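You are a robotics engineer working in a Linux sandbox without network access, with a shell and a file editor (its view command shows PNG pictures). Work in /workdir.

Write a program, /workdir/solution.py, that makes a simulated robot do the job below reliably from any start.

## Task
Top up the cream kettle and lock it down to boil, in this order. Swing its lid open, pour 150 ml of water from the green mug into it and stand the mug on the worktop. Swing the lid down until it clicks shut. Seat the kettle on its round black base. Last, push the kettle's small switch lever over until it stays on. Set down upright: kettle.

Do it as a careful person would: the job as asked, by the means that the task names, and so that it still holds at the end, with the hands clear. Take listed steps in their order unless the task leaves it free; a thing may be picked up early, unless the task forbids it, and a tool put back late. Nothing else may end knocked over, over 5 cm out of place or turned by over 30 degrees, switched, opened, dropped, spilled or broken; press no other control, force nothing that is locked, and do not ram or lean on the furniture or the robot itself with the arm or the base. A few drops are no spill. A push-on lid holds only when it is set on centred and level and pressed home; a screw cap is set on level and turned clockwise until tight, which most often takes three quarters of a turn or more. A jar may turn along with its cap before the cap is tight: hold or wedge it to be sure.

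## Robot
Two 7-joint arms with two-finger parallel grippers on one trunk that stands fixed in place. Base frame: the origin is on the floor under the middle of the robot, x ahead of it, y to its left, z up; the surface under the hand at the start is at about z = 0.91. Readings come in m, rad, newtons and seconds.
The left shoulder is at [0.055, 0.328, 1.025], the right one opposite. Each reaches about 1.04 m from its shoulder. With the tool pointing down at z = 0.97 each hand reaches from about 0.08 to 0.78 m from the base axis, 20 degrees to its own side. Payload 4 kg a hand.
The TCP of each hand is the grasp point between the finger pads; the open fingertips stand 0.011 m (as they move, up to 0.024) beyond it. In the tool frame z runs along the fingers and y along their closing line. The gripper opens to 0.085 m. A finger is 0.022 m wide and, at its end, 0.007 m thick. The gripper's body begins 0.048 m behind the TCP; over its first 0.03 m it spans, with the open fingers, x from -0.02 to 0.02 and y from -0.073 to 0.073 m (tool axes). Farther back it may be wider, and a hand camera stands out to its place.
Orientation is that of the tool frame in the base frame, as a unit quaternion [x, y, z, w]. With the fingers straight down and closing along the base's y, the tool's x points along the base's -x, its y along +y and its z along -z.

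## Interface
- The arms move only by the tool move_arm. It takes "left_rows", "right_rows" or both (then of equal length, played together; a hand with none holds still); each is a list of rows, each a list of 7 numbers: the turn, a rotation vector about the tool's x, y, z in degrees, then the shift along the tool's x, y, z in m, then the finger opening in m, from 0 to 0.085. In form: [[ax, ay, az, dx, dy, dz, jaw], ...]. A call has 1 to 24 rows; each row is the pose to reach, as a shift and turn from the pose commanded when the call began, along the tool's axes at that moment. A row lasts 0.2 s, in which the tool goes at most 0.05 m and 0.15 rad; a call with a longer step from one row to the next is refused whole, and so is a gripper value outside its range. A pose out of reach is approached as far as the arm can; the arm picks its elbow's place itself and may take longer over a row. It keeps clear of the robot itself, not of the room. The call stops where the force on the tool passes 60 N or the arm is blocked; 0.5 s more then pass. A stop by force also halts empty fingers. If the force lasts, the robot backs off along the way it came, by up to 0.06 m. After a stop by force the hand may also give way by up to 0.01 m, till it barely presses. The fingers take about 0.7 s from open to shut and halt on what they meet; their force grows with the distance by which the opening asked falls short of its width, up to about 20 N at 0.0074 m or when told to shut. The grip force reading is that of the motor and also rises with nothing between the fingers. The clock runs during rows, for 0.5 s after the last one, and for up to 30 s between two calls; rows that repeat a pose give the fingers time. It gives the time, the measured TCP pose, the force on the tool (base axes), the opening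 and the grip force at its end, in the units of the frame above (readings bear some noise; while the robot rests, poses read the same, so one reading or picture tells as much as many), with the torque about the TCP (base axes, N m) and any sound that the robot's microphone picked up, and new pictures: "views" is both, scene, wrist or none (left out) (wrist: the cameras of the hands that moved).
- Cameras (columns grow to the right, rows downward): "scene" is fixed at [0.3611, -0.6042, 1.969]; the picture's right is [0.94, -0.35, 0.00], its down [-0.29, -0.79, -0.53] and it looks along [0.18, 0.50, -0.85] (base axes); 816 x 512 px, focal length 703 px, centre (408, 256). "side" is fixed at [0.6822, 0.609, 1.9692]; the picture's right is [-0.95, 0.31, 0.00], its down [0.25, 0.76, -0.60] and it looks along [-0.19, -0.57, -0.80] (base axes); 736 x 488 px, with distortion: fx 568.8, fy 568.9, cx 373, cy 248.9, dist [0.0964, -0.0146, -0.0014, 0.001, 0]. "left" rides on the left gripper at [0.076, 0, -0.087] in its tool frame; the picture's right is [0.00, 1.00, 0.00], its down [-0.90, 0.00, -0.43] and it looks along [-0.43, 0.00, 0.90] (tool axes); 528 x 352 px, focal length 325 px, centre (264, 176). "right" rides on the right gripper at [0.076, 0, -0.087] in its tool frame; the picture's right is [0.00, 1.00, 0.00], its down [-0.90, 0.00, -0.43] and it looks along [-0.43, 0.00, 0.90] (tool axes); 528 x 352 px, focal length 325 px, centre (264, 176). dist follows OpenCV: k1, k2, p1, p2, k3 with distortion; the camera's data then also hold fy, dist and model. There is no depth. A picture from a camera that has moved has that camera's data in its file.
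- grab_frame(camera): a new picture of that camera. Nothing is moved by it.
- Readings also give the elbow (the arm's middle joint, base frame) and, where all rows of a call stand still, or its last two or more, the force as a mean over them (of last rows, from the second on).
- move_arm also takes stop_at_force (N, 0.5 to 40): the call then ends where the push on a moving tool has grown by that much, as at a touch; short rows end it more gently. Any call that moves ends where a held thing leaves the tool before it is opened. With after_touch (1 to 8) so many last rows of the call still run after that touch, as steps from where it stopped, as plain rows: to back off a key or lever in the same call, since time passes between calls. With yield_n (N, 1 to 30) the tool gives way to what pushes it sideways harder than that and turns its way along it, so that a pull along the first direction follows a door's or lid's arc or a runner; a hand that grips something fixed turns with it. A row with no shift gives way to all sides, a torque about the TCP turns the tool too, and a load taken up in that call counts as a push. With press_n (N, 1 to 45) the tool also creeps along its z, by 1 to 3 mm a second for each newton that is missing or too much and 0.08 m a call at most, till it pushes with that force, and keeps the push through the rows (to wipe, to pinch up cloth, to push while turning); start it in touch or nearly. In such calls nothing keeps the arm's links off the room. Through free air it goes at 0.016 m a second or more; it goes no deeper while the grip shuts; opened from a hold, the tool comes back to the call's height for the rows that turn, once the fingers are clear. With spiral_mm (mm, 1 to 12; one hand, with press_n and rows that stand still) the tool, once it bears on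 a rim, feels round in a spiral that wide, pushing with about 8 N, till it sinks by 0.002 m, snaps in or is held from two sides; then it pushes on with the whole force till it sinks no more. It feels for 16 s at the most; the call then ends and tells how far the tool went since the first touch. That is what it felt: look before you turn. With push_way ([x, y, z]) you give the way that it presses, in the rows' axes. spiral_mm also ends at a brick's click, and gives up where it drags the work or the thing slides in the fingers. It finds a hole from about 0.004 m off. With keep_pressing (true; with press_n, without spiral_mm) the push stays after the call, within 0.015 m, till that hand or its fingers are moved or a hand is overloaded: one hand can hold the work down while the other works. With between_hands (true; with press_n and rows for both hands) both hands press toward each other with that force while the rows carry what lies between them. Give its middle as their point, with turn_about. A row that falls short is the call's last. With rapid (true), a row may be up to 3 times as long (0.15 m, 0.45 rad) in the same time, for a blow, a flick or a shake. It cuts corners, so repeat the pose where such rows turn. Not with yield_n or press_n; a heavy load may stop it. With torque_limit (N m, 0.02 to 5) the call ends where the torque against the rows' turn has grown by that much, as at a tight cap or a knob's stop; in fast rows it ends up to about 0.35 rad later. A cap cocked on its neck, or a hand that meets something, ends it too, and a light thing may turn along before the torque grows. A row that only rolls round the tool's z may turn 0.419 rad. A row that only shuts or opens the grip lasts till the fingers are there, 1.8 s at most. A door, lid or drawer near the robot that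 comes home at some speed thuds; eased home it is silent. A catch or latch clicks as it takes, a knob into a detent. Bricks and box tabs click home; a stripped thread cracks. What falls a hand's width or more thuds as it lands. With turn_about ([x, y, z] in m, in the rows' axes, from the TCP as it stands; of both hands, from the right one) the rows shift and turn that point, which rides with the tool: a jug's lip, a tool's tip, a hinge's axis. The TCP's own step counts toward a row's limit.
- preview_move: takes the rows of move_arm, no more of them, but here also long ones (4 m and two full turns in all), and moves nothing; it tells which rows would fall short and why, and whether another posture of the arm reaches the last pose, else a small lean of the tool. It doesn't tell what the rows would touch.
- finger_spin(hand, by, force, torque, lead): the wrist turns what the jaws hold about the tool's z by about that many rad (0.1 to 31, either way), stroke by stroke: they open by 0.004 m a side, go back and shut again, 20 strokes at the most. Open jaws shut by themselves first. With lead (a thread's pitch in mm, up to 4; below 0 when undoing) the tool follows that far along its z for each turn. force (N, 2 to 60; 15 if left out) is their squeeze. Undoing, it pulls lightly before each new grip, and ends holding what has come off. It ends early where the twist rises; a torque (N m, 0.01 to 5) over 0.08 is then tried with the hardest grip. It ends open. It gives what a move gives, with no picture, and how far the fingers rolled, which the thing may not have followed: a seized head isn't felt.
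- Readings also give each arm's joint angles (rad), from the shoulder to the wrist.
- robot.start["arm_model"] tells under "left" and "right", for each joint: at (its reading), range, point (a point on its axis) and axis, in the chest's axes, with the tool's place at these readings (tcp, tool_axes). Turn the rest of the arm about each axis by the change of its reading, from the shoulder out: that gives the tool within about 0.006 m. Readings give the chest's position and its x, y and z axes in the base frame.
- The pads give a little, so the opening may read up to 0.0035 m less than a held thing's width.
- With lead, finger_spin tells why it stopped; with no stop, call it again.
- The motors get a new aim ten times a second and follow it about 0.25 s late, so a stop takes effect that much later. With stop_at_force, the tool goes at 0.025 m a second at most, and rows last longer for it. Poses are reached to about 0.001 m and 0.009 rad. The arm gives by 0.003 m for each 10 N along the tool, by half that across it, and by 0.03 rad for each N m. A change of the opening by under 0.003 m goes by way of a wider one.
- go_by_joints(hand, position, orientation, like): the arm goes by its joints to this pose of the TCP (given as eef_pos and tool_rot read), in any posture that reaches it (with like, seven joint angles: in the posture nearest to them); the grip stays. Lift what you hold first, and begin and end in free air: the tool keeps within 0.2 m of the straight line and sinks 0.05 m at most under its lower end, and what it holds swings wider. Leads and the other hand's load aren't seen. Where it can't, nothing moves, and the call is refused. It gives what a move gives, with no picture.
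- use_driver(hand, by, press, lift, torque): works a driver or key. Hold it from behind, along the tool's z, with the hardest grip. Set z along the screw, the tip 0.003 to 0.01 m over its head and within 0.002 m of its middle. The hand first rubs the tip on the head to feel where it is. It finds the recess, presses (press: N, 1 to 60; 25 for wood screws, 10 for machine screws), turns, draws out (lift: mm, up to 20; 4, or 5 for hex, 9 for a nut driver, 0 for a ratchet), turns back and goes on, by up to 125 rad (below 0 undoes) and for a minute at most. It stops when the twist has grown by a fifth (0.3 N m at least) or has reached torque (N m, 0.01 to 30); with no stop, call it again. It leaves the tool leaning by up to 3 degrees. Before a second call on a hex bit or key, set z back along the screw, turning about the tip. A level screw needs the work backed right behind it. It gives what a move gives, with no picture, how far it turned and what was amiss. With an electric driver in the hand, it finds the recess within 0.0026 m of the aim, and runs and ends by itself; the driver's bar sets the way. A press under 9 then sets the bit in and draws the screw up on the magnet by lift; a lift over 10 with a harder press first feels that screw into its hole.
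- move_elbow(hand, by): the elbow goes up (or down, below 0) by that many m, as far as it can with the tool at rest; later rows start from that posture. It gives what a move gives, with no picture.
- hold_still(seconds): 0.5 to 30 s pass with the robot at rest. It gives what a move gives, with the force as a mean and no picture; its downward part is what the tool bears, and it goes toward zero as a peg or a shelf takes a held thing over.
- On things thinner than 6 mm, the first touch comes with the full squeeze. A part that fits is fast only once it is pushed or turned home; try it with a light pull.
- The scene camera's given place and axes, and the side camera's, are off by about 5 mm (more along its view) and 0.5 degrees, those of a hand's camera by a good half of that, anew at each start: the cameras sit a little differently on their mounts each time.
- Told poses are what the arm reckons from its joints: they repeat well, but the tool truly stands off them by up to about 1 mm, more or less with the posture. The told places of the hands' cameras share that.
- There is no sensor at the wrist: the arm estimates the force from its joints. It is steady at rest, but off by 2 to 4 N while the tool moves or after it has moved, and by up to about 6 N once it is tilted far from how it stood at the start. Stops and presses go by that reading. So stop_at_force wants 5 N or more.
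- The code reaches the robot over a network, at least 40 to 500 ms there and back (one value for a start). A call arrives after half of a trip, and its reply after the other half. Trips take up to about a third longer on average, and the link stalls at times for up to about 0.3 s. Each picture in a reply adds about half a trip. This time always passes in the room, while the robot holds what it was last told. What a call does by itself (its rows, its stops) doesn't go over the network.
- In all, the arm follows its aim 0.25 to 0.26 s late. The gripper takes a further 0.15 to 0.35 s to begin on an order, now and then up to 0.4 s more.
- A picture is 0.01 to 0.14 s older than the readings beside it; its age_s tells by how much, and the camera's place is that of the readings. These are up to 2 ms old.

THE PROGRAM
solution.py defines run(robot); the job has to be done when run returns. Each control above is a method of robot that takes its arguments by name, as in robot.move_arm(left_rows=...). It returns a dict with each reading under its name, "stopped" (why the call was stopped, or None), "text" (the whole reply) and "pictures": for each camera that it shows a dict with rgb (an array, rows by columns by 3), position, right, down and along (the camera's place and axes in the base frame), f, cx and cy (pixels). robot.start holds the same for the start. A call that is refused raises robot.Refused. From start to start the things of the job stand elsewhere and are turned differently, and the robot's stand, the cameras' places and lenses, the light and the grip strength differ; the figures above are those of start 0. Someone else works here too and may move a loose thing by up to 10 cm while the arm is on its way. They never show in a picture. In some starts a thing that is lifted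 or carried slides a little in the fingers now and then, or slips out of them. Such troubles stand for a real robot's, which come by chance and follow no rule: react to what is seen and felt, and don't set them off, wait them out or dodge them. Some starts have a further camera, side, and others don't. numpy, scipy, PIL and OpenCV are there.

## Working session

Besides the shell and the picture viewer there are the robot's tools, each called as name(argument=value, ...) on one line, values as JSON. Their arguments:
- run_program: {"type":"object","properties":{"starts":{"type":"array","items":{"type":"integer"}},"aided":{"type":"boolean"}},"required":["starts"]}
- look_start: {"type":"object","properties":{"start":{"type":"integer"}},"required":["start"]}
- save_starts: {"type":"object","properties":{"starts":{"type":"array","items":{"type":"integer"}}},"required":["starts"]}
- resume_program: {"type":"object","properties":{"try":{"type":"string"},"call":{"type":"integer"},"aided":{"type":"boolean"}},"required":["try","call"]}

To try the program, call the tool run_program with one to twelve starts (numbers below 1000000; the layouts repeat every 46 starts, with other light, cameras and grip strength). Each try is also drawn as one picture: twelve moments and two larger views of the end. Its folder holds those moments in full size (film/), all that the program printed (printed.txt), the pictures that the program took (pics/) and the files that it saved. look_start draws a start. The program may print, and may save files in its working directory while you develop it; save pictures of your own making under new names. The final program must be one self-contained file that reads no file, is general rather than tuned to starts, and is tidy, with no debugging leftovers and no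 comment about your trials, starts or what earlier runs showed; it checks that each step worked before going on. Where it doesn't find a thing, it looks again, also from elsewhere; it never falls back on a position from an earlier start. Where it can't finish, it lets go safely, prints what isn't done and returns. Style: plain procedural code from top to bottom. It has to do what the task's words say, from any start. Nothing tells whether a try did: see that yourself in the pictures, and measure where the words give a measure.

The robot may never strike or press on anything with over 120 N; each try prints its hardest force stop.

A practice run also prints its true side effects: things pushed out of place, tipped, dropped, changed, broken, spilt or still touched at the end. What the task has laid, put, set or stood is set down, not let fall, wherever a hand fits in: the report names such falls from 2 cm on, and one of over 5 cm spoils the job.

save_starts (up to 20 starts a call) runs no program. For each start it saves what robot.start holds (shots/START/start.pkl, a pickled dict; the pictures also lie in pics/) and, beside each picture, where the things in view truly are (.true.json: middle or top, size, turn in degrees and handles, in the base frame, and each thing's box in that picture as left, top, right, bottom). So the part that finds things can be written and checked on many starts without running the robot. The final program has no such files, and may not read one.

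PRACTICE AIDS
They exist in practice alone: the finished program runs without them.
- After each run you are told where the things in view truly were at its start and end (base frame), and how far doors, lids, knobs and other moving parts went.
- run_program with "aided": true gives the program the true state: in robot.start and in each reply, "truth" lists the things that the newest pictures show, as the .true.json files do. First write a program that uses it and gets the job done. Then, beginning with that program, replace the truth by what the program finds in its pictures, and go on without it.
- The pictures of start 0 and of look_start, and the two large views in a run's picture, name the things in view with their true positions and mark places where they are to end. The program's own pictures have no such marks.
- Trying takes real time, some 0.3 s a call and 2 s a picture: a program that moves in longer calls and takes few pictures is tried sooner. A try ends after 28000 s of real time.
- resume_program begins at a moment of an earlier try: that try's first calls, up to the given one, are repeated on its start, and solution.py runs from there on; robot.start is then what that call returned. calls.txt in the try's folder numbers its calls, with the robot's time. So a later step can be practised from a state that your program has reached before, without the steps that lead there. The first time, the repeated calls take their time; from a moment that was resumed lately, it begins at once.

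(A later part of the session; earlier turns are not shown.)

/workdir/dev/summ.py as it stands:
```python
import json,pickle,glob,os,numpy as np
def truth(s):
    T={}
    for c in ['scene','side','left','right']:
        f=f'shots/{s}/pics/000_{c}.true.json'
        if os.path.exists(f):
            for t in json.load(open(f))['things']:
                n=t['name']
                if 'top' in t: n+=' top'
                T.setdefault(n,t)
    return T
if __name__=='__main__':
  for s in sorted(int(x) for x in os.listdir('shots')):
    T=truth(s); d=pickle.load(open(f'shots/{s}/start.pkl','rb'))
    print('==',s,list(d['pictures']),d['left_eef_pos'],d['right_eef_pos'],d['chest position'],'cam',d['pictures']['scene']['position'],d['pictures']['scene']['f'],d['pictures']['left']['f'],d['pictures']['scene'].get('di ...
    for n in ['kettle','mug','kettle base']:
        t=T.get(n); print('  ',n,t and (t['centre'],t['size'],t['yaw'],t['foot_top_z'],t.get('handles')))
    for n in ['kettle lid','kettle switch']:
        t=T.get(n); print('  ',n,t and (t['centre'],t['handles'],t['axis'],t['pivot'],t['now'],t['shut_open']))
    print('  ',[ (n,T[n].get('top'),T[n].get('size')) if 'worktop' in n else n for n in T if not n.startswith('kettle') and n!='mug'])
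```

```bash
cd /workdir; python3 - <<'E'
import sys; sys.path.insert(0,'dev')
from summ import *
for s in range(36):
    T=truth(s); d=pickle.load(open(f'shots/{s}/start.pkl','rb'))
    k=T['kettle'];m=T['mug'];b=T.get('kettle base top');w=T['left kitchen unit worktop top']
    print(s,len(d['pictures']),'K',k['centre'][:2],k['yaw'],k['size'],'M',m['centre'][:2],m['yaw'],m['size'],'B',b and b['top'],'free' if 'kettle base' in T else '', 'W',w['top'],w['yaw'])
from PIL import Image
for g in range(6):
    im=Image.new('RGB',(816*2,512*3))
    for i in range(6):
        im.paste(Image.open(f'shots/{g*6+i}/pics/000_scene.png'),(816*(i%2),512*(i//2)))
    im.save(f'view/scenes{g}.png')
E
```

```text
0 4 K [0.57, -0.158] -172.0 [0.219, 0.156, 0.196] M [0.36, 0.125] -122.0 [0.116, 0.078, 0.095] B [0.575, 0.239, 0.927] free W [0.538, 0.003, 0.91] -90.0
1 4 K [0.773, -0.299] -172.0 [0.219, 0.156, 0.196] M [0.474, 0.078] 60.0 [0.116, 0.078, 0.095] B [0.78, 0.168, 0.927]  W [0.588, -0.047, 0.91] -90.0
2 4 K [0.786, -0.356] 58.0 [0.219, 0.156, 0.196] M [0.524, 0.213] 46.0 [0.116, 0.078, 0.095] B [0.772, 0.141, 0.927]  W [0.638, -0.097, 0.91] -90.0
3 4 K [0.494, -0.171] -86.0 [0.219, 0.156, 0.196] M [0.489, 0.111] 154.0 [0.116, 0.078, 0.095] B [0.856, 0.246, 0.927]  W [0.688, -0.047, 0.91] -90.0
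4 4 K [0.535, -0.218] 65.0 [0.219, 0.156, 0.196] M [0.577, 0.23] -121.0 [0.116, 0.078, 0.095] B [0.826, 0.058, 0.927]  W [0.738, -0.097, 0.91] -90.0
5 4 K [0.533, -0.244] -149.0 [0.219, 0.156, 0.196] M [0.605, 0.014] -23.0 [0.116, 0.078, 0.095] B [0.497, 0.208, 0.927] free W [0.588, -0.047, 0.91] -90.0
6 4 K [0.473, -0.209] 111.0 [0.219, 0.156, 0.196] M [0.356, 0.195] -11.0 [0.116, 0.078, 0.095] B [0.747, 0.201, 0.927] free W [0.588, 0.003, 0.91] -90.0
7 4 K [0.475, -0.344] -110.0 [0.219, 0.156, 0.196] M [0.397, 0.011] -37.0 [0.116, 0.078, 0.095] B [0.702, 0.124, 0.927] free W [0.588, -0.097, 0.91] -90.0
8 4 K [0.507, -0.299] 91.0 [0.219, 0.156, 0.196] M [0.377, 0.051] -153.0 [0.116, 0.078, 0.095] B [0.739, 0.225, 0.927] free W [0.538, -0.047, 0.91] -90.0
9 4 K [0.534, -0.312] -178.0 [0.219, 0.156, 0.196] M [0.475, 0.178] 13.0 [0.116, 0.078, 0.095] B [0.776, 0.188, 0.927]  W [0.588, -0.047, 0.91] -90.0
10 4 K [0.619, -0.073] 74.0 [0.219, 0.156, 0.196] M [0.438, 0.195] 55.0 [0.116, 0.078, 0.095] B [0.695, 0.26, 0.927] free W [0.638, 0.003, 0.91] -90.0
11 4 K [0.519, -0.33] 91.0 [0.219, 0.156, 0.196] M [0.356, -0.059] -71.0 [0.116, 0.078, 0.095] B [0.681, 0.252, 0.927] free W [0.538, -0.047, 0.91] -90.0
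12 4 K [0.534, -0.165] -79.0 [0.219, 0.156, 0.196] M [0.562, 0.077] 37.0 [0.116, 0.078, 0.095] B [0.903, 0.153, 0.927]  W [0.688, -0.047, 0.91] -90.0
13 4 K [0.613, -0.302] -111.0 [0.219, 0.156, 0.196] M [0.447, 0.22] 132.0 [0.116, 0.078, 0.095] B [0.642, 0.0, 0.927]  W [0.588, -0.097, 0.91] -90.0
14 4 K [0.584, -0.293] -46.0 [0.219, 0.156, 0.196] M [0.512, 0.196] -83.0 [0.116, 0.078, 0.095] B [0.782, 0.206, 0.927]  W [0.588, -0.047, 0.91] -90.0
15 4 K [0.601, -0.212] 60.0 [0.219, 0.156, 0.196] M [0.457, 0.046] 7.0 [0.116, 0.078, 0.095] B [0.815, 0.231, 0.927]  W [0.638, -0.047, 0.91] -90.0
16 4 K [0.559, -0.189] 130.0 [0.219, 0.156, 0.196] M [0.287, 0.116] 42.0 [0.116, 0.078, 0.095] B [0.511, 0.289, 0.927] free W [0.538, 0.003, 0.91] -90.0
17 4 K [0.593, -0.161] 164.0 [0.219, 0.156, 0.196] M [0.557, 0.163] -64.0 [0.116, 0.078, 0.095] B [0.764, 0.141, 0.927]  W [0.738, -0.097, 0.91] -90.0
18 4 K [0.776, -0.24] 171.0 [0.219, 0.156, 0.196] M [0.539, 0.032] 79.0 [0.116, 0.078, 0.095] B [0.808, 0.084, 0.927]  W [0.588, -0.047, 0.91] -90.0
19 4 K [0.532, -0.288] 51.0 [0.219, 0.156, 0.196] M [0.515, 0.0] -105.0 [0.116, 0.078, 0.095] B [0.864, 0.236, 0.927]  W [0.688, -0.047, 0.91] -90.0
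20 4 K [0.672, -0.21] 156.0 [0.219, 0.156, 0.196] M [0.363, 0.313] 11.0 [0.116, 0.078, 0.095] B [0.538, 0.054, 0.927] free W [0.588, 0.003, 0.91] -90.0
21 4 K [0.796, -0.24] -115.0 [0.219, 0.156, 0.196] M [0.41, 0.201] 57.0 [0.116, 0.078, 0.095] B [0.691, 0.213, 0.927] free W [0.588, -0.047, 0.91] -90.0
22 4 K [0.772, -0.33] 120.0 [0.219, 0.156, 0.196] M [0.423, 0.022] 4.0 [0.116, 0.078, 0.095] B [0.694, 0.108, 0.927] free W [0.638, -0.047, 0.91] -90.0
23 4 K [0.51, -0.192] 70.0 [0.219, 0.156, 0.196] M [0.379, 0.084] 165.0 [0.116, 0.078, 0.095] B [0.717, 0.192, 0.927] free W [0.588, -0.097, 0.91] -90.0
24 4 K [0.523, -0.238] 27.0 [0.219, 0.156, 0.196] M [0.427, 0.203] -14.0 [0.116, 0.078, 0.095] B [0.694, 0.08, 0.927]  W [0.588, -0.097, 0.91] -90.0
25 4 K [0.512, -0.24] -67.0 [0.219, 0.156, 0.196] M [0.46, 0.279] 15.0 [0.116, 0.078, 0.095] B [0.909, 0.084, 0.927]  W [0.688, -0.047, 0.91] -90.0Traceback (most recent call last):
  File "<stdin>", line 5, in <module>
KeyError: 'left kitchen unit worktop top'
```

View /workdir/view/scenes0.png

```text
The path /workdir/view/scenes0.png does not exist. Please provide a valid path.
```

```bash
cd /workdir; python3 - <<'E'
import sys; sys.path.insert(0,'dev')
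from summ import *
for s in range(26,36):
    T=truth(s); d=pickle.load(open(f'shots/{s}/start.pkl','rb'))
    k=T['kettle'];m=T['mug'];b=T.get('kettle base top');w=[(n,T[n]) for n in T if 'worktop' in n]
    print(s,len(d['pictures']),'K',k['centre'][:2],k['yaw'],k['size'],'M',m['centre'][:2],m['yaw'],m['size'],'B',b and b['top'],'free' if 'kettle base' in T else '', 'W',w, list(T))
from PIL import Image
for g in range(6):
    im=Image.new('RGB',(816*2,512*3))
    for i in range(6):
        im.paste(Image.open(f'shots/{g*6+i}/pics/000_scene.png'),(816*(i%2),512*(i//2)))
    im.save(f'view/scenes{g}.png')
E
```

```text
26 4 K [0.623, -0.142] 99.0 [0.219, 0.156, 0.196] M [0.336, 0.313] 1.0 [0.116, 0.078, 0.095] B [0.614, 0.29, 0.927] free W [] ['kettle lid', 'mug', 'kettle', 'kettle base top', 'kettle switch', 'microwave power dial', 'microwave timer dial', 'kettle base', 'microwave door']
27 4 K [0.575, -0.321] -62.0 [0.219, 0.156, 0.196] M [0.511, 0.006] 40.0 [0.116, 0.078, 0.095] B [0.729, 0.155, 0.927]  W [('left kitchen unit worktop top', {'name': 'left kitchen unit worktop', 'top': [0.588, -0.047, 0.91], 'size': [0.747, 0.596], 'yaw': -90.0})] ['kettle lid', 'mug', 'kettle', 'left kitchen unit worktop top', 'kettle base top', 'kettle switch', 'microwave power dial', 'microwave timer dial', 'microwave door']
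28 4 K [0.726, -0.28] 31.0 [0.219, 0.156, 0.196] M [0.505, 0.138] 109.0 [0.116, 0.078, 0.095] B [0.713, 0.075, 0.927]  W [('left kitchen unit worktop top', {'name': 'left kitchen unit worktop', 'top': [0.588, -0.047, 0.91], 'size': [0.747, 0.596], 'yaw': -90.0})] ['kettle lid', 'mug', 'kettle', 'left kitchen unit worktop top', 'kettle base top', 'kettle switch', 'microwave power dial', 'microwave timer dial', 'microwave door']
29 4 K [0.625, -0.022] -10.0 [0.219, 0.156, 0.196] M [0.322, 0.181] -74.0 [0.116, 0.078, 0.095] B [0.69, 0.285, 0.927] free W [] ['kettle lid', 'mug', 'kettle', 'kettle base top', 'kettle switch', 'microwave power dial', 'microwave timer dial', 'kettle base', 'microwave door']
30 4 K [0.626, -0.329] -118.0 [0.219, 0.156, 0.196] M [0.354, 0.281] -20.0 [0.116, 0.078, 0.095] B [0.549, 0.087, 0.927] free W [('left kitchen unit worktop top', {'name': 'left kitchen unit worktop', 'top': [0.538, -0.047, 0.91], 'size': [0.747, 0.596], 'yaw': -90.0})] ['kettle lid', 'mug', 'kettle', 'left kitchen unit worktop top', 'kettle base top', 'kettle switch', 'microwave power dial', 'microwave timer dial', 'kettle base', 'microwave door']
31 4 K [0.569, -0.182] 161.0 [0.219, 0.156, 0.196] M [0.57, 0.188] -137.0 [0.116, 0.078, 0.095] B [0.796, 0.12, 0.927]  W [('left kitchen unit worktop top', {'name': 'left kitchen unit worktop', 'top': [0.738, -0.097, 0.91], 'size': [0.747, 0.596], 'yaw': -90.0})] ['kettle lid', 'mug', 'kettle', 'left kitchen unit worktop top', 'kettle base top', 'kettle switch', 'microwave power dial', 'microwave timer dial', 'microwave door']
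32 4 K [0.434, -0.256] 132.0 [0.219, 0.156, 0.196] M [0.564, 0.108] 106.0 [0.116, 0.078, 0.095] B [0.78, 0.102, 0.927]  W [('left kitchen unit worktop top', {'name': 'left kitchen unit worktop', 'top': [0.638, -0.047, 0.91], 'size': [0.747, 0.596], 'yaw': -90.0})] ['kettle lid', 'mug', 'kettle', 'left kitchen unit worktop top', 'kettle base top', 'kettle switch', 'microwave power dial', 'microwave timer dial', 'microwave door']
33 4 K [0.512, -0.188] -22.0 [0.219, 0.156, 0.196] M [0.574, 0.303] 132.0 [0.116, 0.078, 0.095] B [0.799, 0.271, 0.927]  W [('left kitchen unit worktop top', {'name': 'left kitchen unit worktop', 'top': [0.638, 0.003, 0.91], 'size': [0.747, 0.596], 'yaw': -90.0})] ['kettle lid', 'mug', 'kettle', 'left kitchen unit worktop top', 'kettle base top', 'kettle switch', 'microwave power dial', 'microwave timer dial']
34 4 K [0.493, -0.336] -76.0 [0.219, 0.156, 0.196] M [0.426, 0.196] 18.0 [0.116, 0.078, 0.095] B [0.751, 0.093, 0.927]  W [('left kitchen unit worktop top', {'name': 'left kitchen unit worktop', 'top': [0.638, -0.097, 0.91], 'size': [0.747, 0.596], 'yaw': -90.0})] ['kettle lid', 'mug', 'kettle', 'left kitchen unit worktop top', 'kettle base top', 'kettle switch', 'microwave power dial', 'microwave timer dial', 'microwave door']
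35 4 K [0.407, -0.327] 56.0 [0.219, 0.156, 0.196] M [0.397, 0.095] 20.0 [0.116, 0.078, 0.095] B [0.638, 0.074, 0.927] free W [('left kitchen unit worktop top', {'name': 'left kitchen unit worktop', 'top': [0.538, -0.097, 0.91], 'size': [0.747, 0.596], 'yaw': -90.0})] ['kettle lid', 'mug', 'kettle', 'left kitchen unit worktop top', 'kettle base top', 'kettle switch', 'microwave power dial', 'microwave timer dial', 'kettle base', 'microwave plug', 'kettle base cord', 'kettle base plug', 'microwave cord']
```

View /workdir/view/scenes0.png

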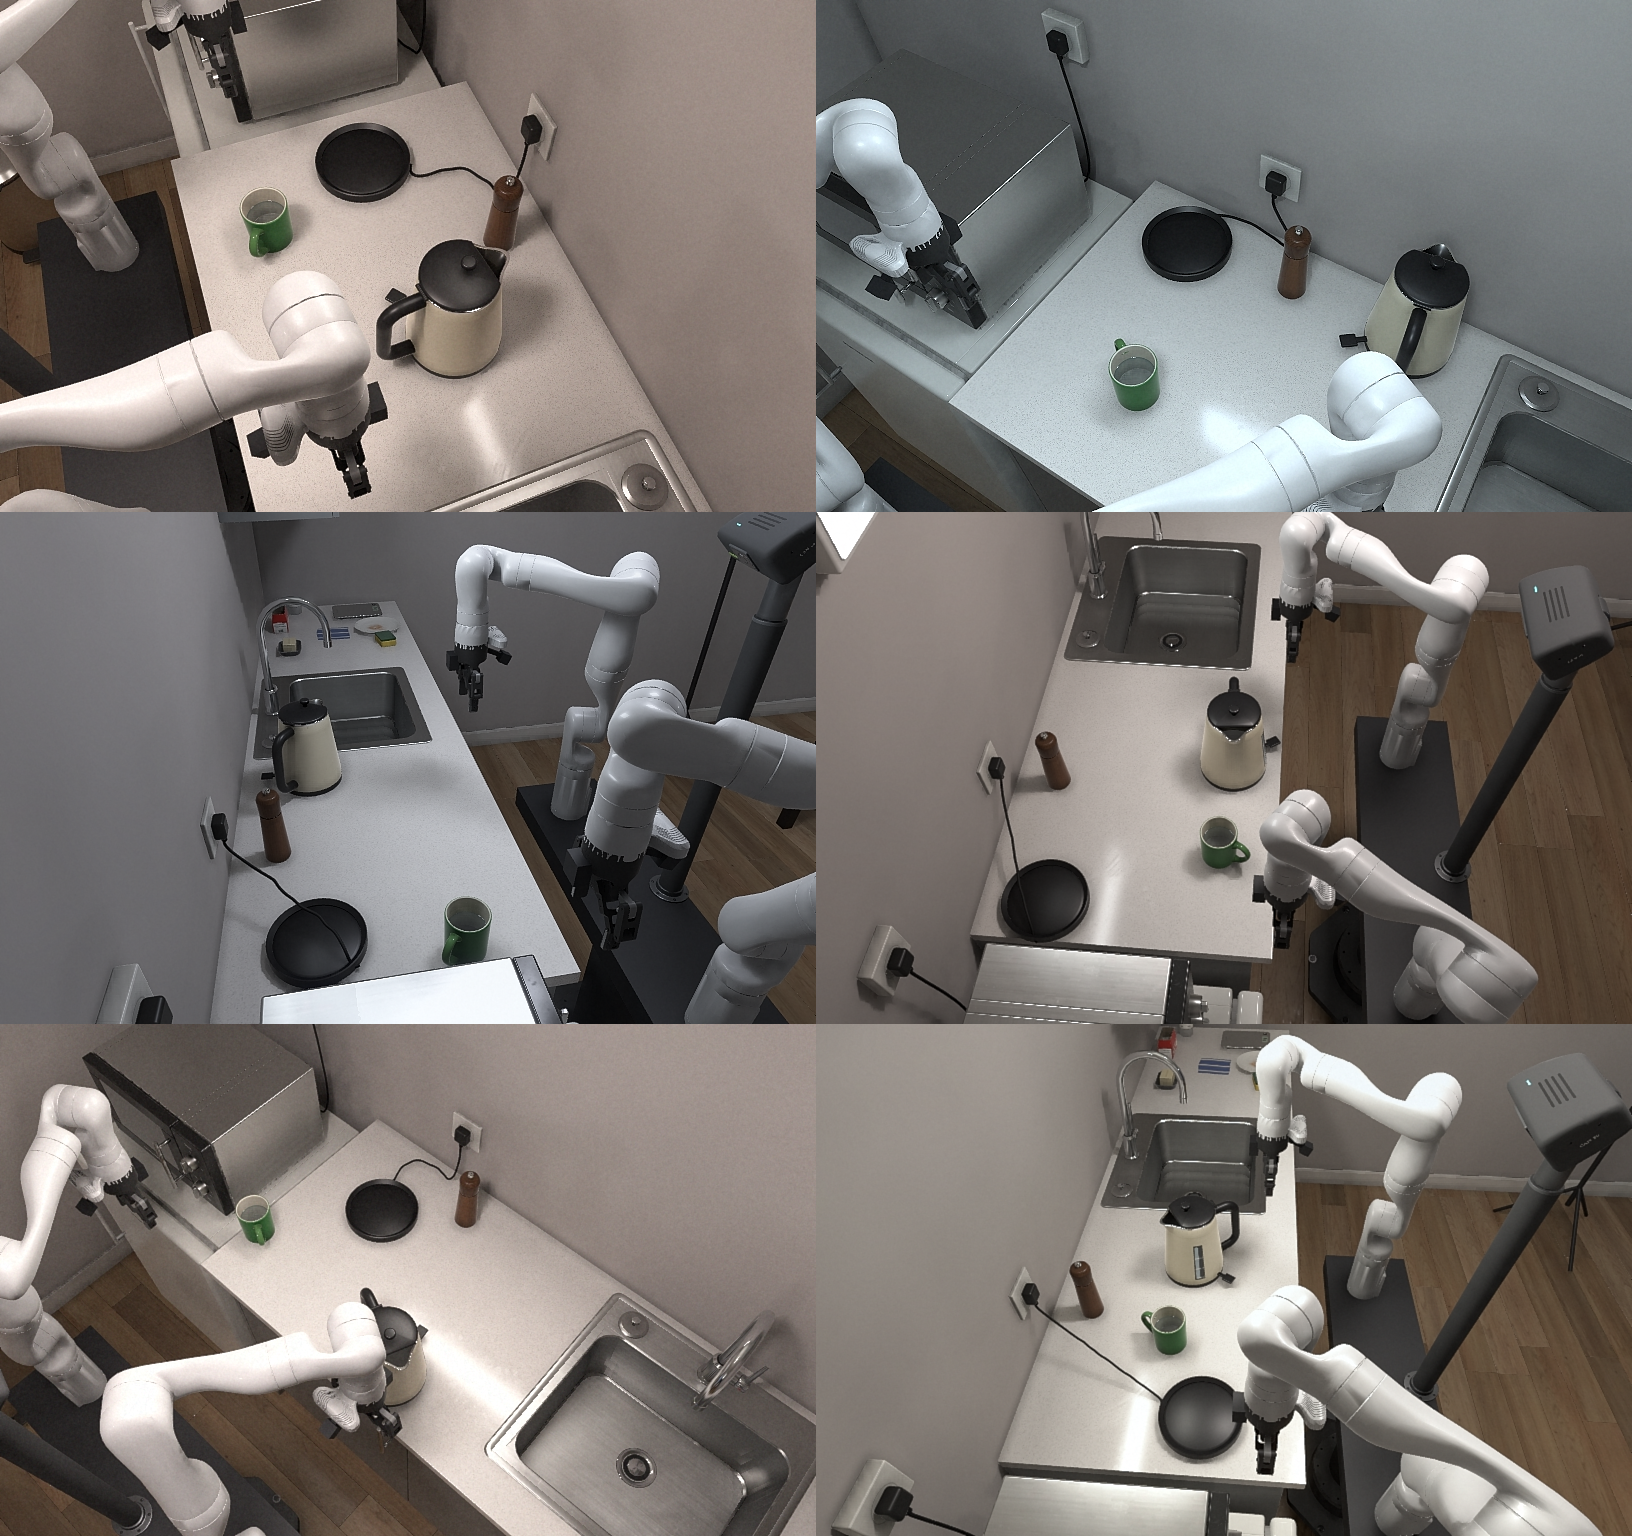

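View /workdir/view/scenes1.png

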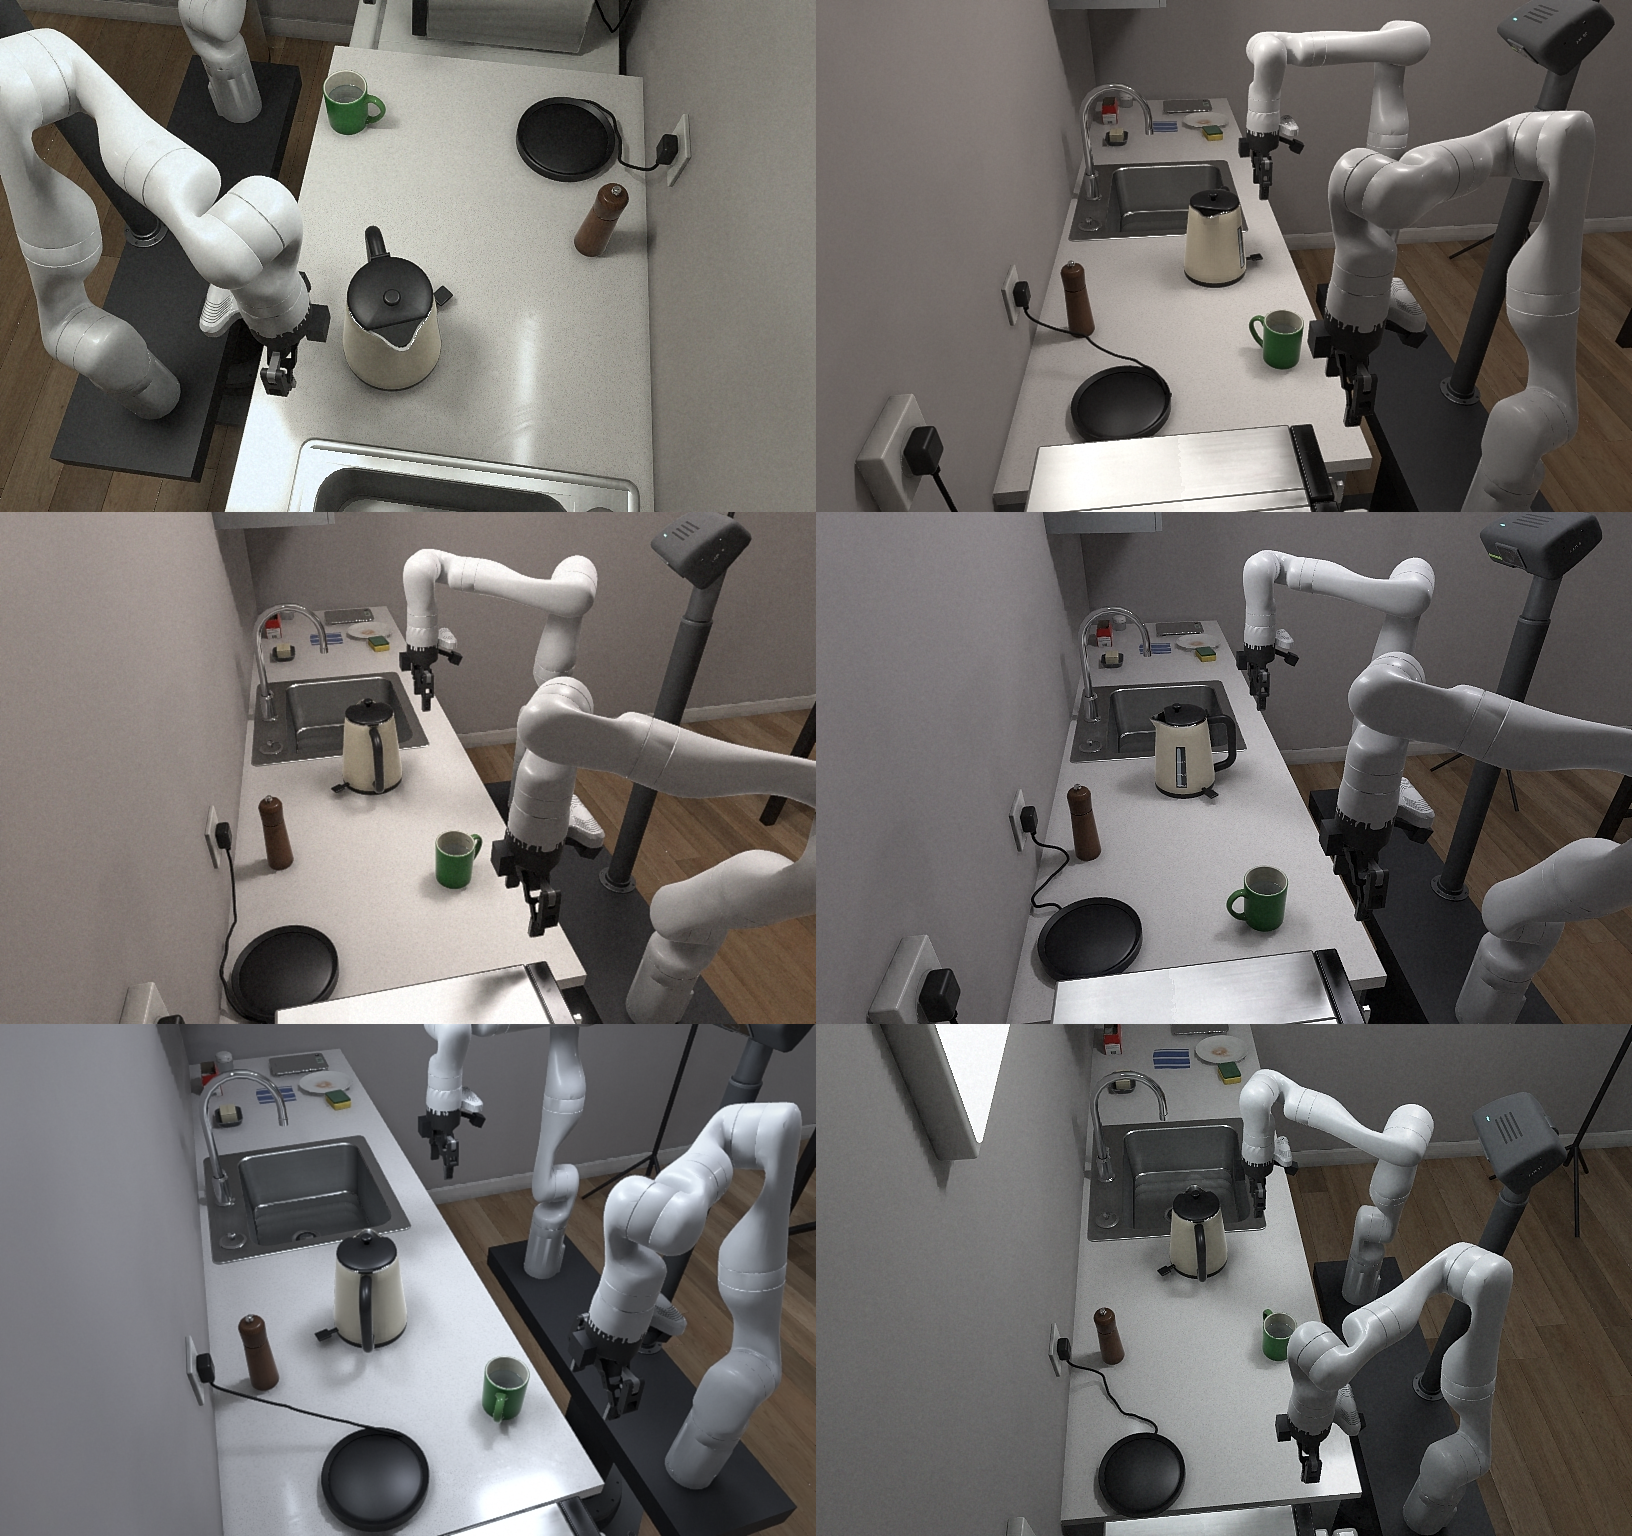

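View /workdir/view/scenes5.png

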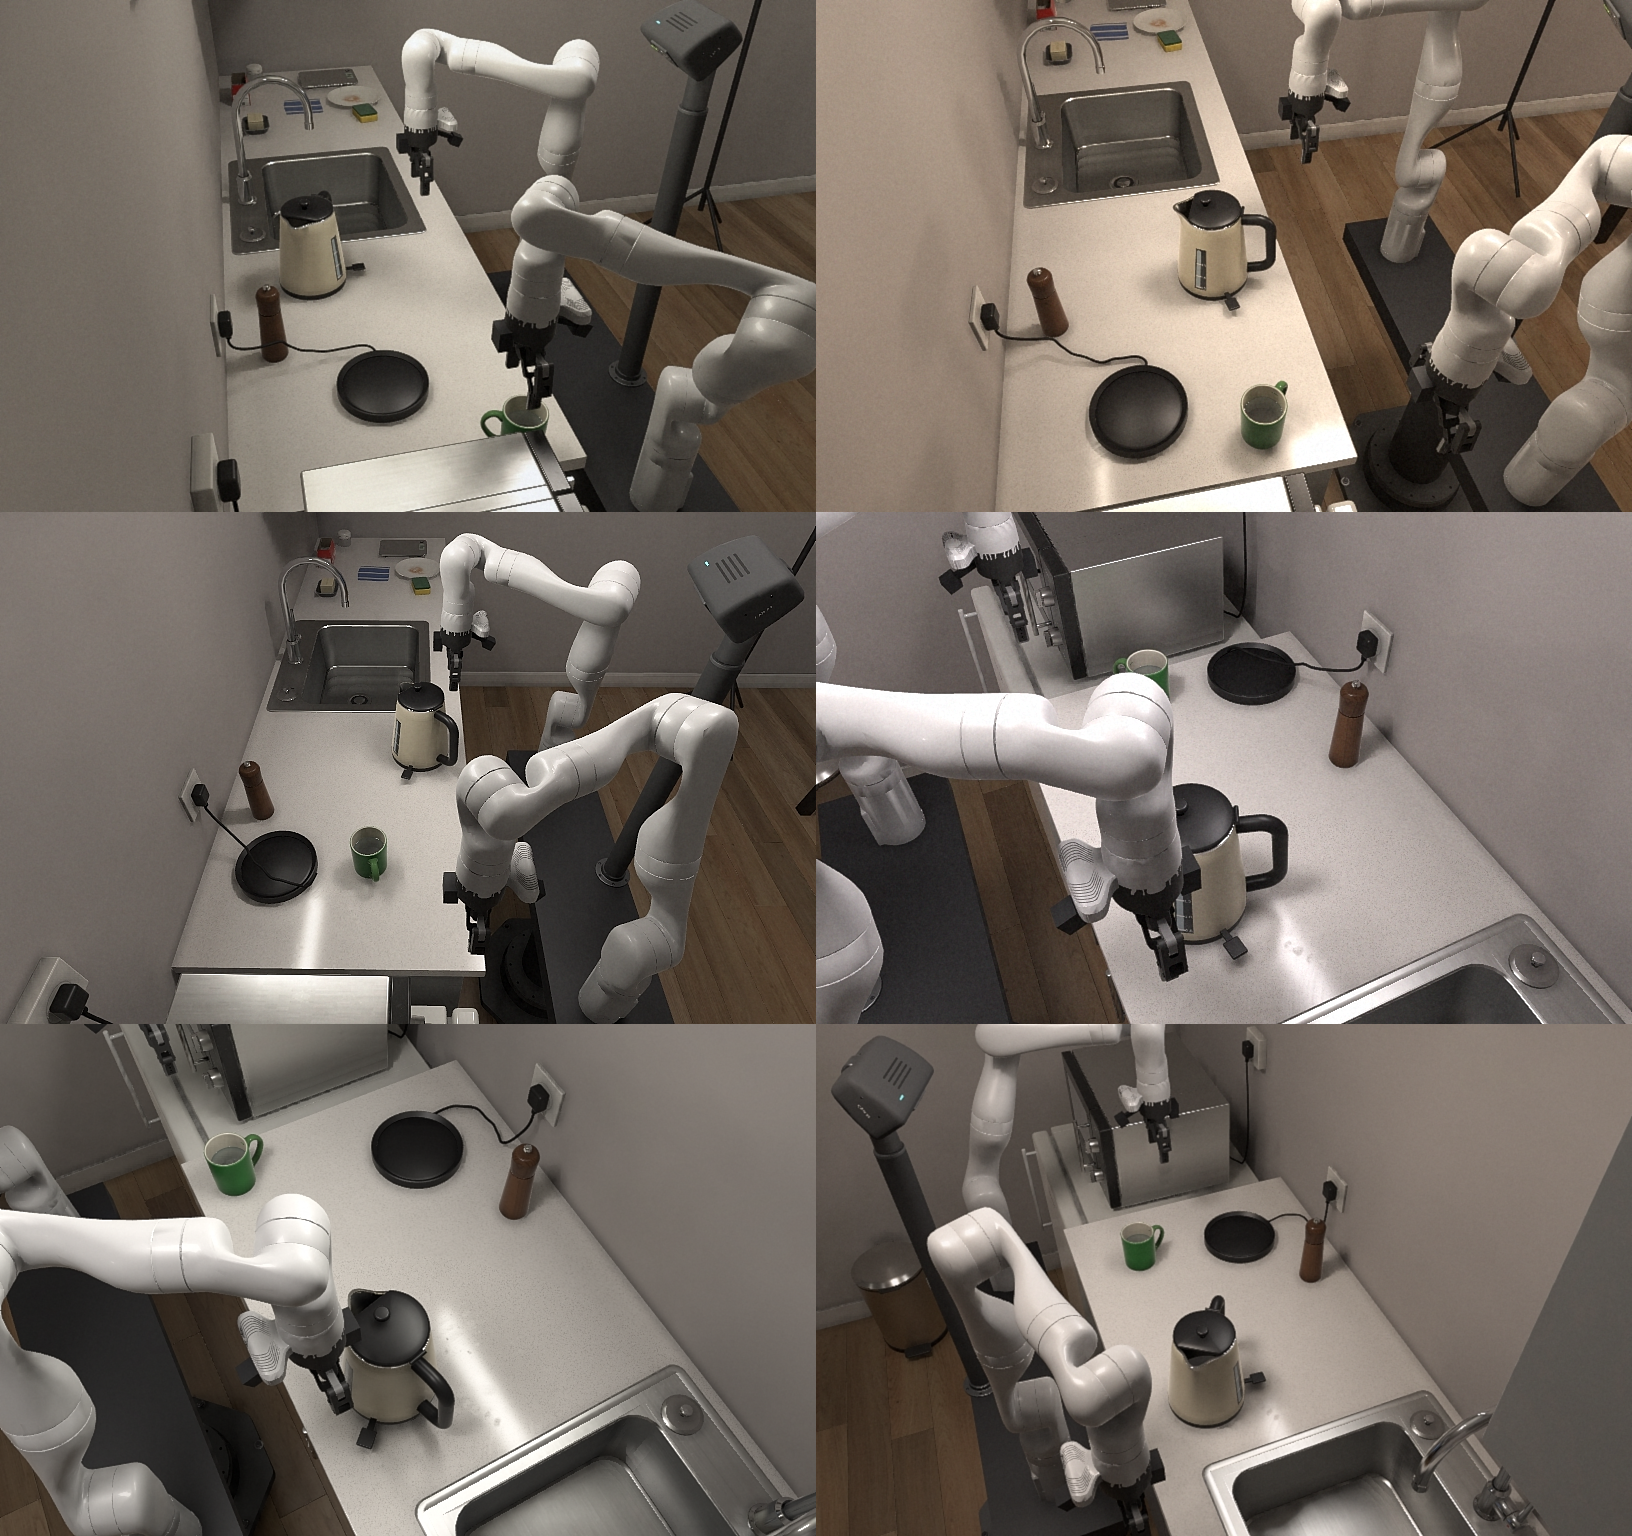

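```bash
cd /workdir; cat > dev/lib0.py <<'E'
import numpy as np, pickle, time
from scipy.spatial.transform import Rotation as Rot
UP=np.array([0,0,1.0])
S={}
def unit(v):
    v=np.asarray(v,float); return v/np.linalg.norm(v)
def rotv(v): return Rot.from_rotvec(v).as_matrix()
def rotz(a): return rotv([0,0,a])
def frame(z,x):
    z=unit(z); x=np.asarray(x,float); x=unit(x-z*(x@z)); return np.column_stack([x,np.cross(z,x),z])
def pose(r,h): return np.array(r[h+'_eef_pos']),Rot.from_quat(r[h+'_tool_rot']).as_matrix()
def init(robot):
    S['robot']=robot; S['last']=robot.start
    for h in('left','right'):
        S[h]=pose(robot.start,h); S[h+'jaw']=min(0.085,robot.start[h+'_gripper_width'])
def brief(r,h,tag=''):
    extra=[l for l in r['text'].split('\n') if not l.startswith(('left_','right_','chest','t:'))]
    print(tag,'t',r['t'],h,r[h+'_eef_pos'],'F',r[h+'_ft_force'],'T',r[h+'_wrist_torque'],'w',r[h+'_gripper_width'],r[h+'_finger_force'],'q',r[h+'_joint angles'],r['stopped'],extra)
def dense(p0,R0,way,step=0.04,turn=0.12):
    out=[]
    for p,R in way:
        rv=Rot.from_matrix(R0.T@R).as_rotvec()
        n=max(1,int(np.ceil(max(np.linalg.norm(p-p0)/step,np.linalg.norm(rv)/turn))))
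        out+=[(p0+(p-p0)*k/n,R0@rotv(rv*k/n)) for k in range(1,n+1)]
        p0,R0=p,R
    return out
def move(h,way,jaw=None,step=0.04,turn=0.12,tag='',**kw):
    robot=S['robot']
    if jaw is not None: S[h+'jaw']=jaw
    pts=dense(*S[h],way,step,turn)
    views=kw.pop('views',None)
    for i in range(0,len(pts),24):
        p0,R0=S[h]; ch=pts[i:i+24]
        rows=[[*np.degrees(Rot.from_matrix(R0.T@R).as_rotvec()),*(R0.T@(p-p0)),S[h+'jaw']] for p,R in ch]
        rows=[[float(x) for x in r] for r in rows]
        k=dict(kw)
        if views and i+24>=len(pts): k['views']=views
        r=robot.move_arm(**{h+'_rows':rows},**k); S['last']=r
        S[h]=ch[-1]
        brief(r,h,tag)
        if r['stopped'] or np.linalg.norm(pose(r,h)[0]-ch[-1][0])>0.015 or 'yield_n' in kw or 'press_n' in kw:
            print('   resync, off',(pose(r,h)[0]-ch[-1][0]).round(4)); S[h]=pose(r,h); break
    return r
def grip(h,jaw,**kw): return move(h,[S[h]],jaw,**kw)
def jump(h,p,R,like=None,tag=''):
    kw={} if like is None else {'like':[float(x) for x in like]}
    try:
        r=S['robot'].go_by_joints(hand=h,position=[float(x) for x in p],orientation=[float(x) for x in Rot.from_matrix(R).as_quat()],**kw)
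    except S['robot'].Refused as e:
        print('refused',tag,e); return None
    S[h]=(np.array(p),R); S['last']=r; brief(r,h,'J'+tag); return r
CAMP=np.array([0.076,0,-0.087]); CAMA=unit([-0.4315,0,0.9021])
def lookpose(target,az,el,dist):
    """camera at azimuth az, elevation el from target, camera above the fingers"""
    d=np.array([np.cos(az)*np.cos(el),np.sin(az)*np.cos(el),np.sin(el)])
    c=target+d*dist
    up=np.array([-np.cos(az)*np.sin(el),-np.sin(az)*np.sin(el),np.cos(el)])
    return c,-d,up
def campose(c,along,up):
    Rc=frame(along,up); Rt=frame(CAMA,[1,0,0]); R=Rc@Rt.T
    return c-R@CAMP,R
def things(r):
    T={}
    for t in r.get('truth',[]):
        T.setdefault(t['name']+(' top' if 'top' in t else ''),t)
    return T
E
cat > dev/e1.py <<'E'
def run(robot):
    init(robot)
    print(type(robot.start.get('truth')), [a for a in dir(robot) if not a.startswith('_')])
    T=things(robot.start)
    k=np.array(T['kettle lid']['centre']); m=np.array(T['mug']['centre']); b=np.array(T['kettle base top']['top'])
    for h in('left','right'):
        p,R=S[h]; move(h,[(p+[0,0,0.15],R)])
    shots=[]
    def shot(h,t,az,el,d,flip=False):
        c,a,u=lookpose(t,np.radians(az),np.radians(el),d)
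        p,R=campose(c,a,-u if flip else u)
        if jump(h,p,R,tag=f'{az} {el}'):
            r=robot.grab_frame(camera=h); print(r.keys(), r['text'])
    shot('right',k,180,90,0.25,True)
    shot('right',k,180,60,0.25,True)
    kk=k-[0.03,0,0.09]
    shot('right',kk,-82,45,0.35)
    shot('right',kk,-82,25,0.33)
    shot('right',k,-82,10,0.25)
    shot('right',kk,-130,45,0.35)
    shot('right',kk,-172,35,0.35)
    jump('right',np.array([0.37,-0.4,1.3]),frame([0,0,-1],[-1,0,0]))
    shot('left',m+[0,0,0.03],180,90,0.2,True)
    shot('left',m+[0,0,0.03],180,70,0.2,True)
    shot('left',m+[0,0,0.03],40,50,0.2)
    shot('left',b,180,80,0.3,True)
    shot('left',kk,98,50,0.35)
    shot('left',kk,98,30,0.33)
    r=robot.preview_move(left_rows=[[0,0,0,0,0,0.9,0.08],[0,0,170,0,0,0,0.08]]); print(r)
    r=robot.hold_still(seconds=1); print(r)
E
cat dev/lib0.py dev/e1.py > solution.py
```

```text
(no output)
```

run_program(starts=[0], aided=true)

```text
start 0: the program ran to its end; ended at 51 s after 27 calls; force stops 0; side effects: counter sink tap spout is still touched; picture: runs/003_start0/film.png
truly, at the start (base frame, m): kettle lid middle [0.598, -0.155, 1.109], turned to -0.0 degrees (shut 0.0, open 82.0); mug middle [0.36, 0.125, 0.957], turned -122.0 degrees; kettle middle [0.57, -0.158, 1.008], turned -172.0 degrees; left kitchen unit worktop top [0.538, 0.003, 0.91], turned -90.0 degrees; kettle base top [0.575, 0.239, 0.927], turned 69.0 degrees; kettle switch middle [0.533, -0.066, 0.932], turned to -0.0 degrees (shut 0.0, open 14.0); microwave power dial middle [0.36, 0.527, 1.044], turned to 180.0 degrees (shut 0.0, open 180.0); microwave timer dial middle [0.36, 0.527, 0.947], turned to 0.0 degrees (shut 0.0, open 300.0); kettle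 base middle [0.575, 0.239, 0.921], turned -111.0 degrees; microwave door middle [0.388, 0.756, 0.991], turned to 0.0 degrees (shut 0.0, open 100.0)
truly, at the end (base frame, m): kettle lid middle [0.598, -0.155, 1.109], turned to -0.0 degrees (shut 0.0, open 82.0); mug middle [0.36, 0.125, 0.957], turned -122.0 degrees; kettle middle [0.57, -0.158, 1.008], turned -172.0 degrees; left kitchen unit worktop top [0.538, 0.003, 0.91], turned -90.0 degrees; kettle base top [0.575, 0.239, 0.927], turned 69.0 degrees; kettle switch middle [0.533, -0.066, 0.932], turned to -0.0 degrees (shut 0.0, open 14.0); pepper mill middle [0.748, -0.01, 1.0], turned 90.0 degrees; kettle base middle [0.575, 0.239, 0.921], turned -111.0 degrees; kettle base cord middle [0.762, 0.12, 0.942]; kettle base plug middle [0.838, 0.08, 1.08], turned -90.0 degrees; plug middle [0.772, -0.48, 0.926], turned -90.0 degrees; tap spout middle [0.7, -0.673, 1.182], turned to 1.9 degrees (shut 0.0, open 60.0)
truly, parts that move: kettle lid turns from 0 (shut) to 82 (open) degrees: -0 at the start, -0 to -0 on the way, -0 at the end; kettle switch turns from 0 (shut) to 14 (open) degrees: -0 at the start, -0 to -0 on the way, -0 at the end; microwave power dial turns from 0 (shut) to 180 (open) degrees: 180 at the start, 180 to 180 on the way, 180 at the end; microwave timer dial turns from 0 (shut) to 300 (open) degrees: 0 at the start, 0 to 0 on the way, 0 at the end; microwave door turns from 0 (shut) to 100 (open) degrees: 0 at the start, 0 to 0 on the way, 0 at the end; tap spout turns from 0 (shut) to 60 (open) degrees: 6.7 at the start, 1.7 to 7.9 on the way, 1.9 at the end; tap lever turns from 0 (shut) to 40 (open) degrees: -0 at the start, -0 to -0 on the way, -0 at the end
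3.1, 1.4], 'right_mean force': [-1.5, -2.92, 1.56], 'right_wrist_torque': [0.07, -0.26, -0.64], 'right_gripper_width': 0.0852, 'right_finger_force': 0.0, 'right_joint angles': [2.241, -1.218, 2.066, 0.97, -0.487, 1.752, 1.585], 'right_elbow': [0.316, -0.6291, 1.1749], 'the right forearm leant on something, up to 11 N': '', 'chest position': [0.0005, 0.0002, 1.0248], 'chest axes': [[1.0, 0.0, -0.0004], [0.0, 1.0, 0.0], [0.0004, 0.0, 1.0]], 'hardest press of base, trunk or arm so far': '65 N', 'stops so far': 2, 'truth': [{'name': 'kettle lid', 'centre': [0.598, -0.155, 1.109], 'handles': [[0.614, -0.152, 1.132]], 'moves': 'turns', 'axis': [0.13, -0.99, 0.0], 'pivot': [0.54, -0.162, 1.109], 'now': -0.0, 'shut_open': [0.0, 82.0]}, {'name': 'mug', 'centre': [0.36, 0.125, 0.957], 'size': [0.116, 0.078, 0.095], 'yaw': -122.0, 'tilt': 0, 'foot_top_z': [0.91, 1.005], 'handles': [[0.332, 0.079, 0.965]]}, {'name': 'kettle', 'centre': [0.57, -0.158, 1.008], 'size': [0.219, 0.156, 0.196], 'yaw': -172.0, 'tilt': 0, 'foot_top_z': [0.91, 1.106], 'handles': [[0.477, -0.171, 1.023]]}, {'name': 'left kitchen unit worktop', 'top': [0.538, 0.003, 0.91], 'size': [0.747, 0.596], 'yaw': -90.0}, {'name': 'kettle base', 'top': [0.575, 0.239, 0.927], 'size': [0.02, 0.02], 'yaw': 69.0}, {'name': 'kettle switch', 'centre': [0.533, -0.066, 0.932], 'handles': [[0.53, -0.062, 0.936]], 'moves': 'turns', 'axis': [-0.79, -0.61, 0.0], 'pivot': [0.557, -0.097, 0.932], 'now': -0.0, 'shut_open': [0.0, 14.0]}, {'name': 'pepper mill', 'centre': [0.748, -0.01, 1.0], 'size': [0.056, 0.056, 0.18], 'yaw': 90.0, 'tilt': 0, 'foot_top_z': [0.91, 1.09]}, {'name': 'kettle base', 'centre': [0.575, 0.239, 0.921], 'size': [0.179, 0.179, 0.023], 'yaw': -111.0, 'tilt': 0, 'foot_top_z': [0.91, 0.933]}, {'name': 'kettle base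 cord', 'centre': [0.762, 0.12, 0.942], 'corners': [[0.655, 0.185, 0.914], [0.801, 0.061, 0.942], [0.828, 0.083, 1.044], [0.661, 0.205, 0.916]], 'top_z': 1.05}, {'name': 'kettle base plug', 'centre': [0.838, 0.08, 1.08], 'size': [0.036, 0.04, 0.043], 'yaw': -90.0, 'tilt': 90, 'foot_top_z': [1.06, 1.1]}, {'name': 'plug', 'centre': [0.772, -0.48, 0.926], 'size': [0.068, 0.068, 0.027], 'yaw': -90.0, 'tilt': 0, 'foot_top_z': [0.912, 0.939], 'handles': [[0.772, -0.48, 0.935]]}, {'name': 'tap spout', 'centre': [0.7, -0.673, 1.182], 'handles': [[0.588, -0.676, 1.146]], 'moves': 'turns', 'axis': [0.0, 0.0, 1.0], 'pivot': [0.778, -0.67, 1.002], 'now': 1.9, 'shut_open': [0.0, 60.0]}], 'pictures': {}}
```

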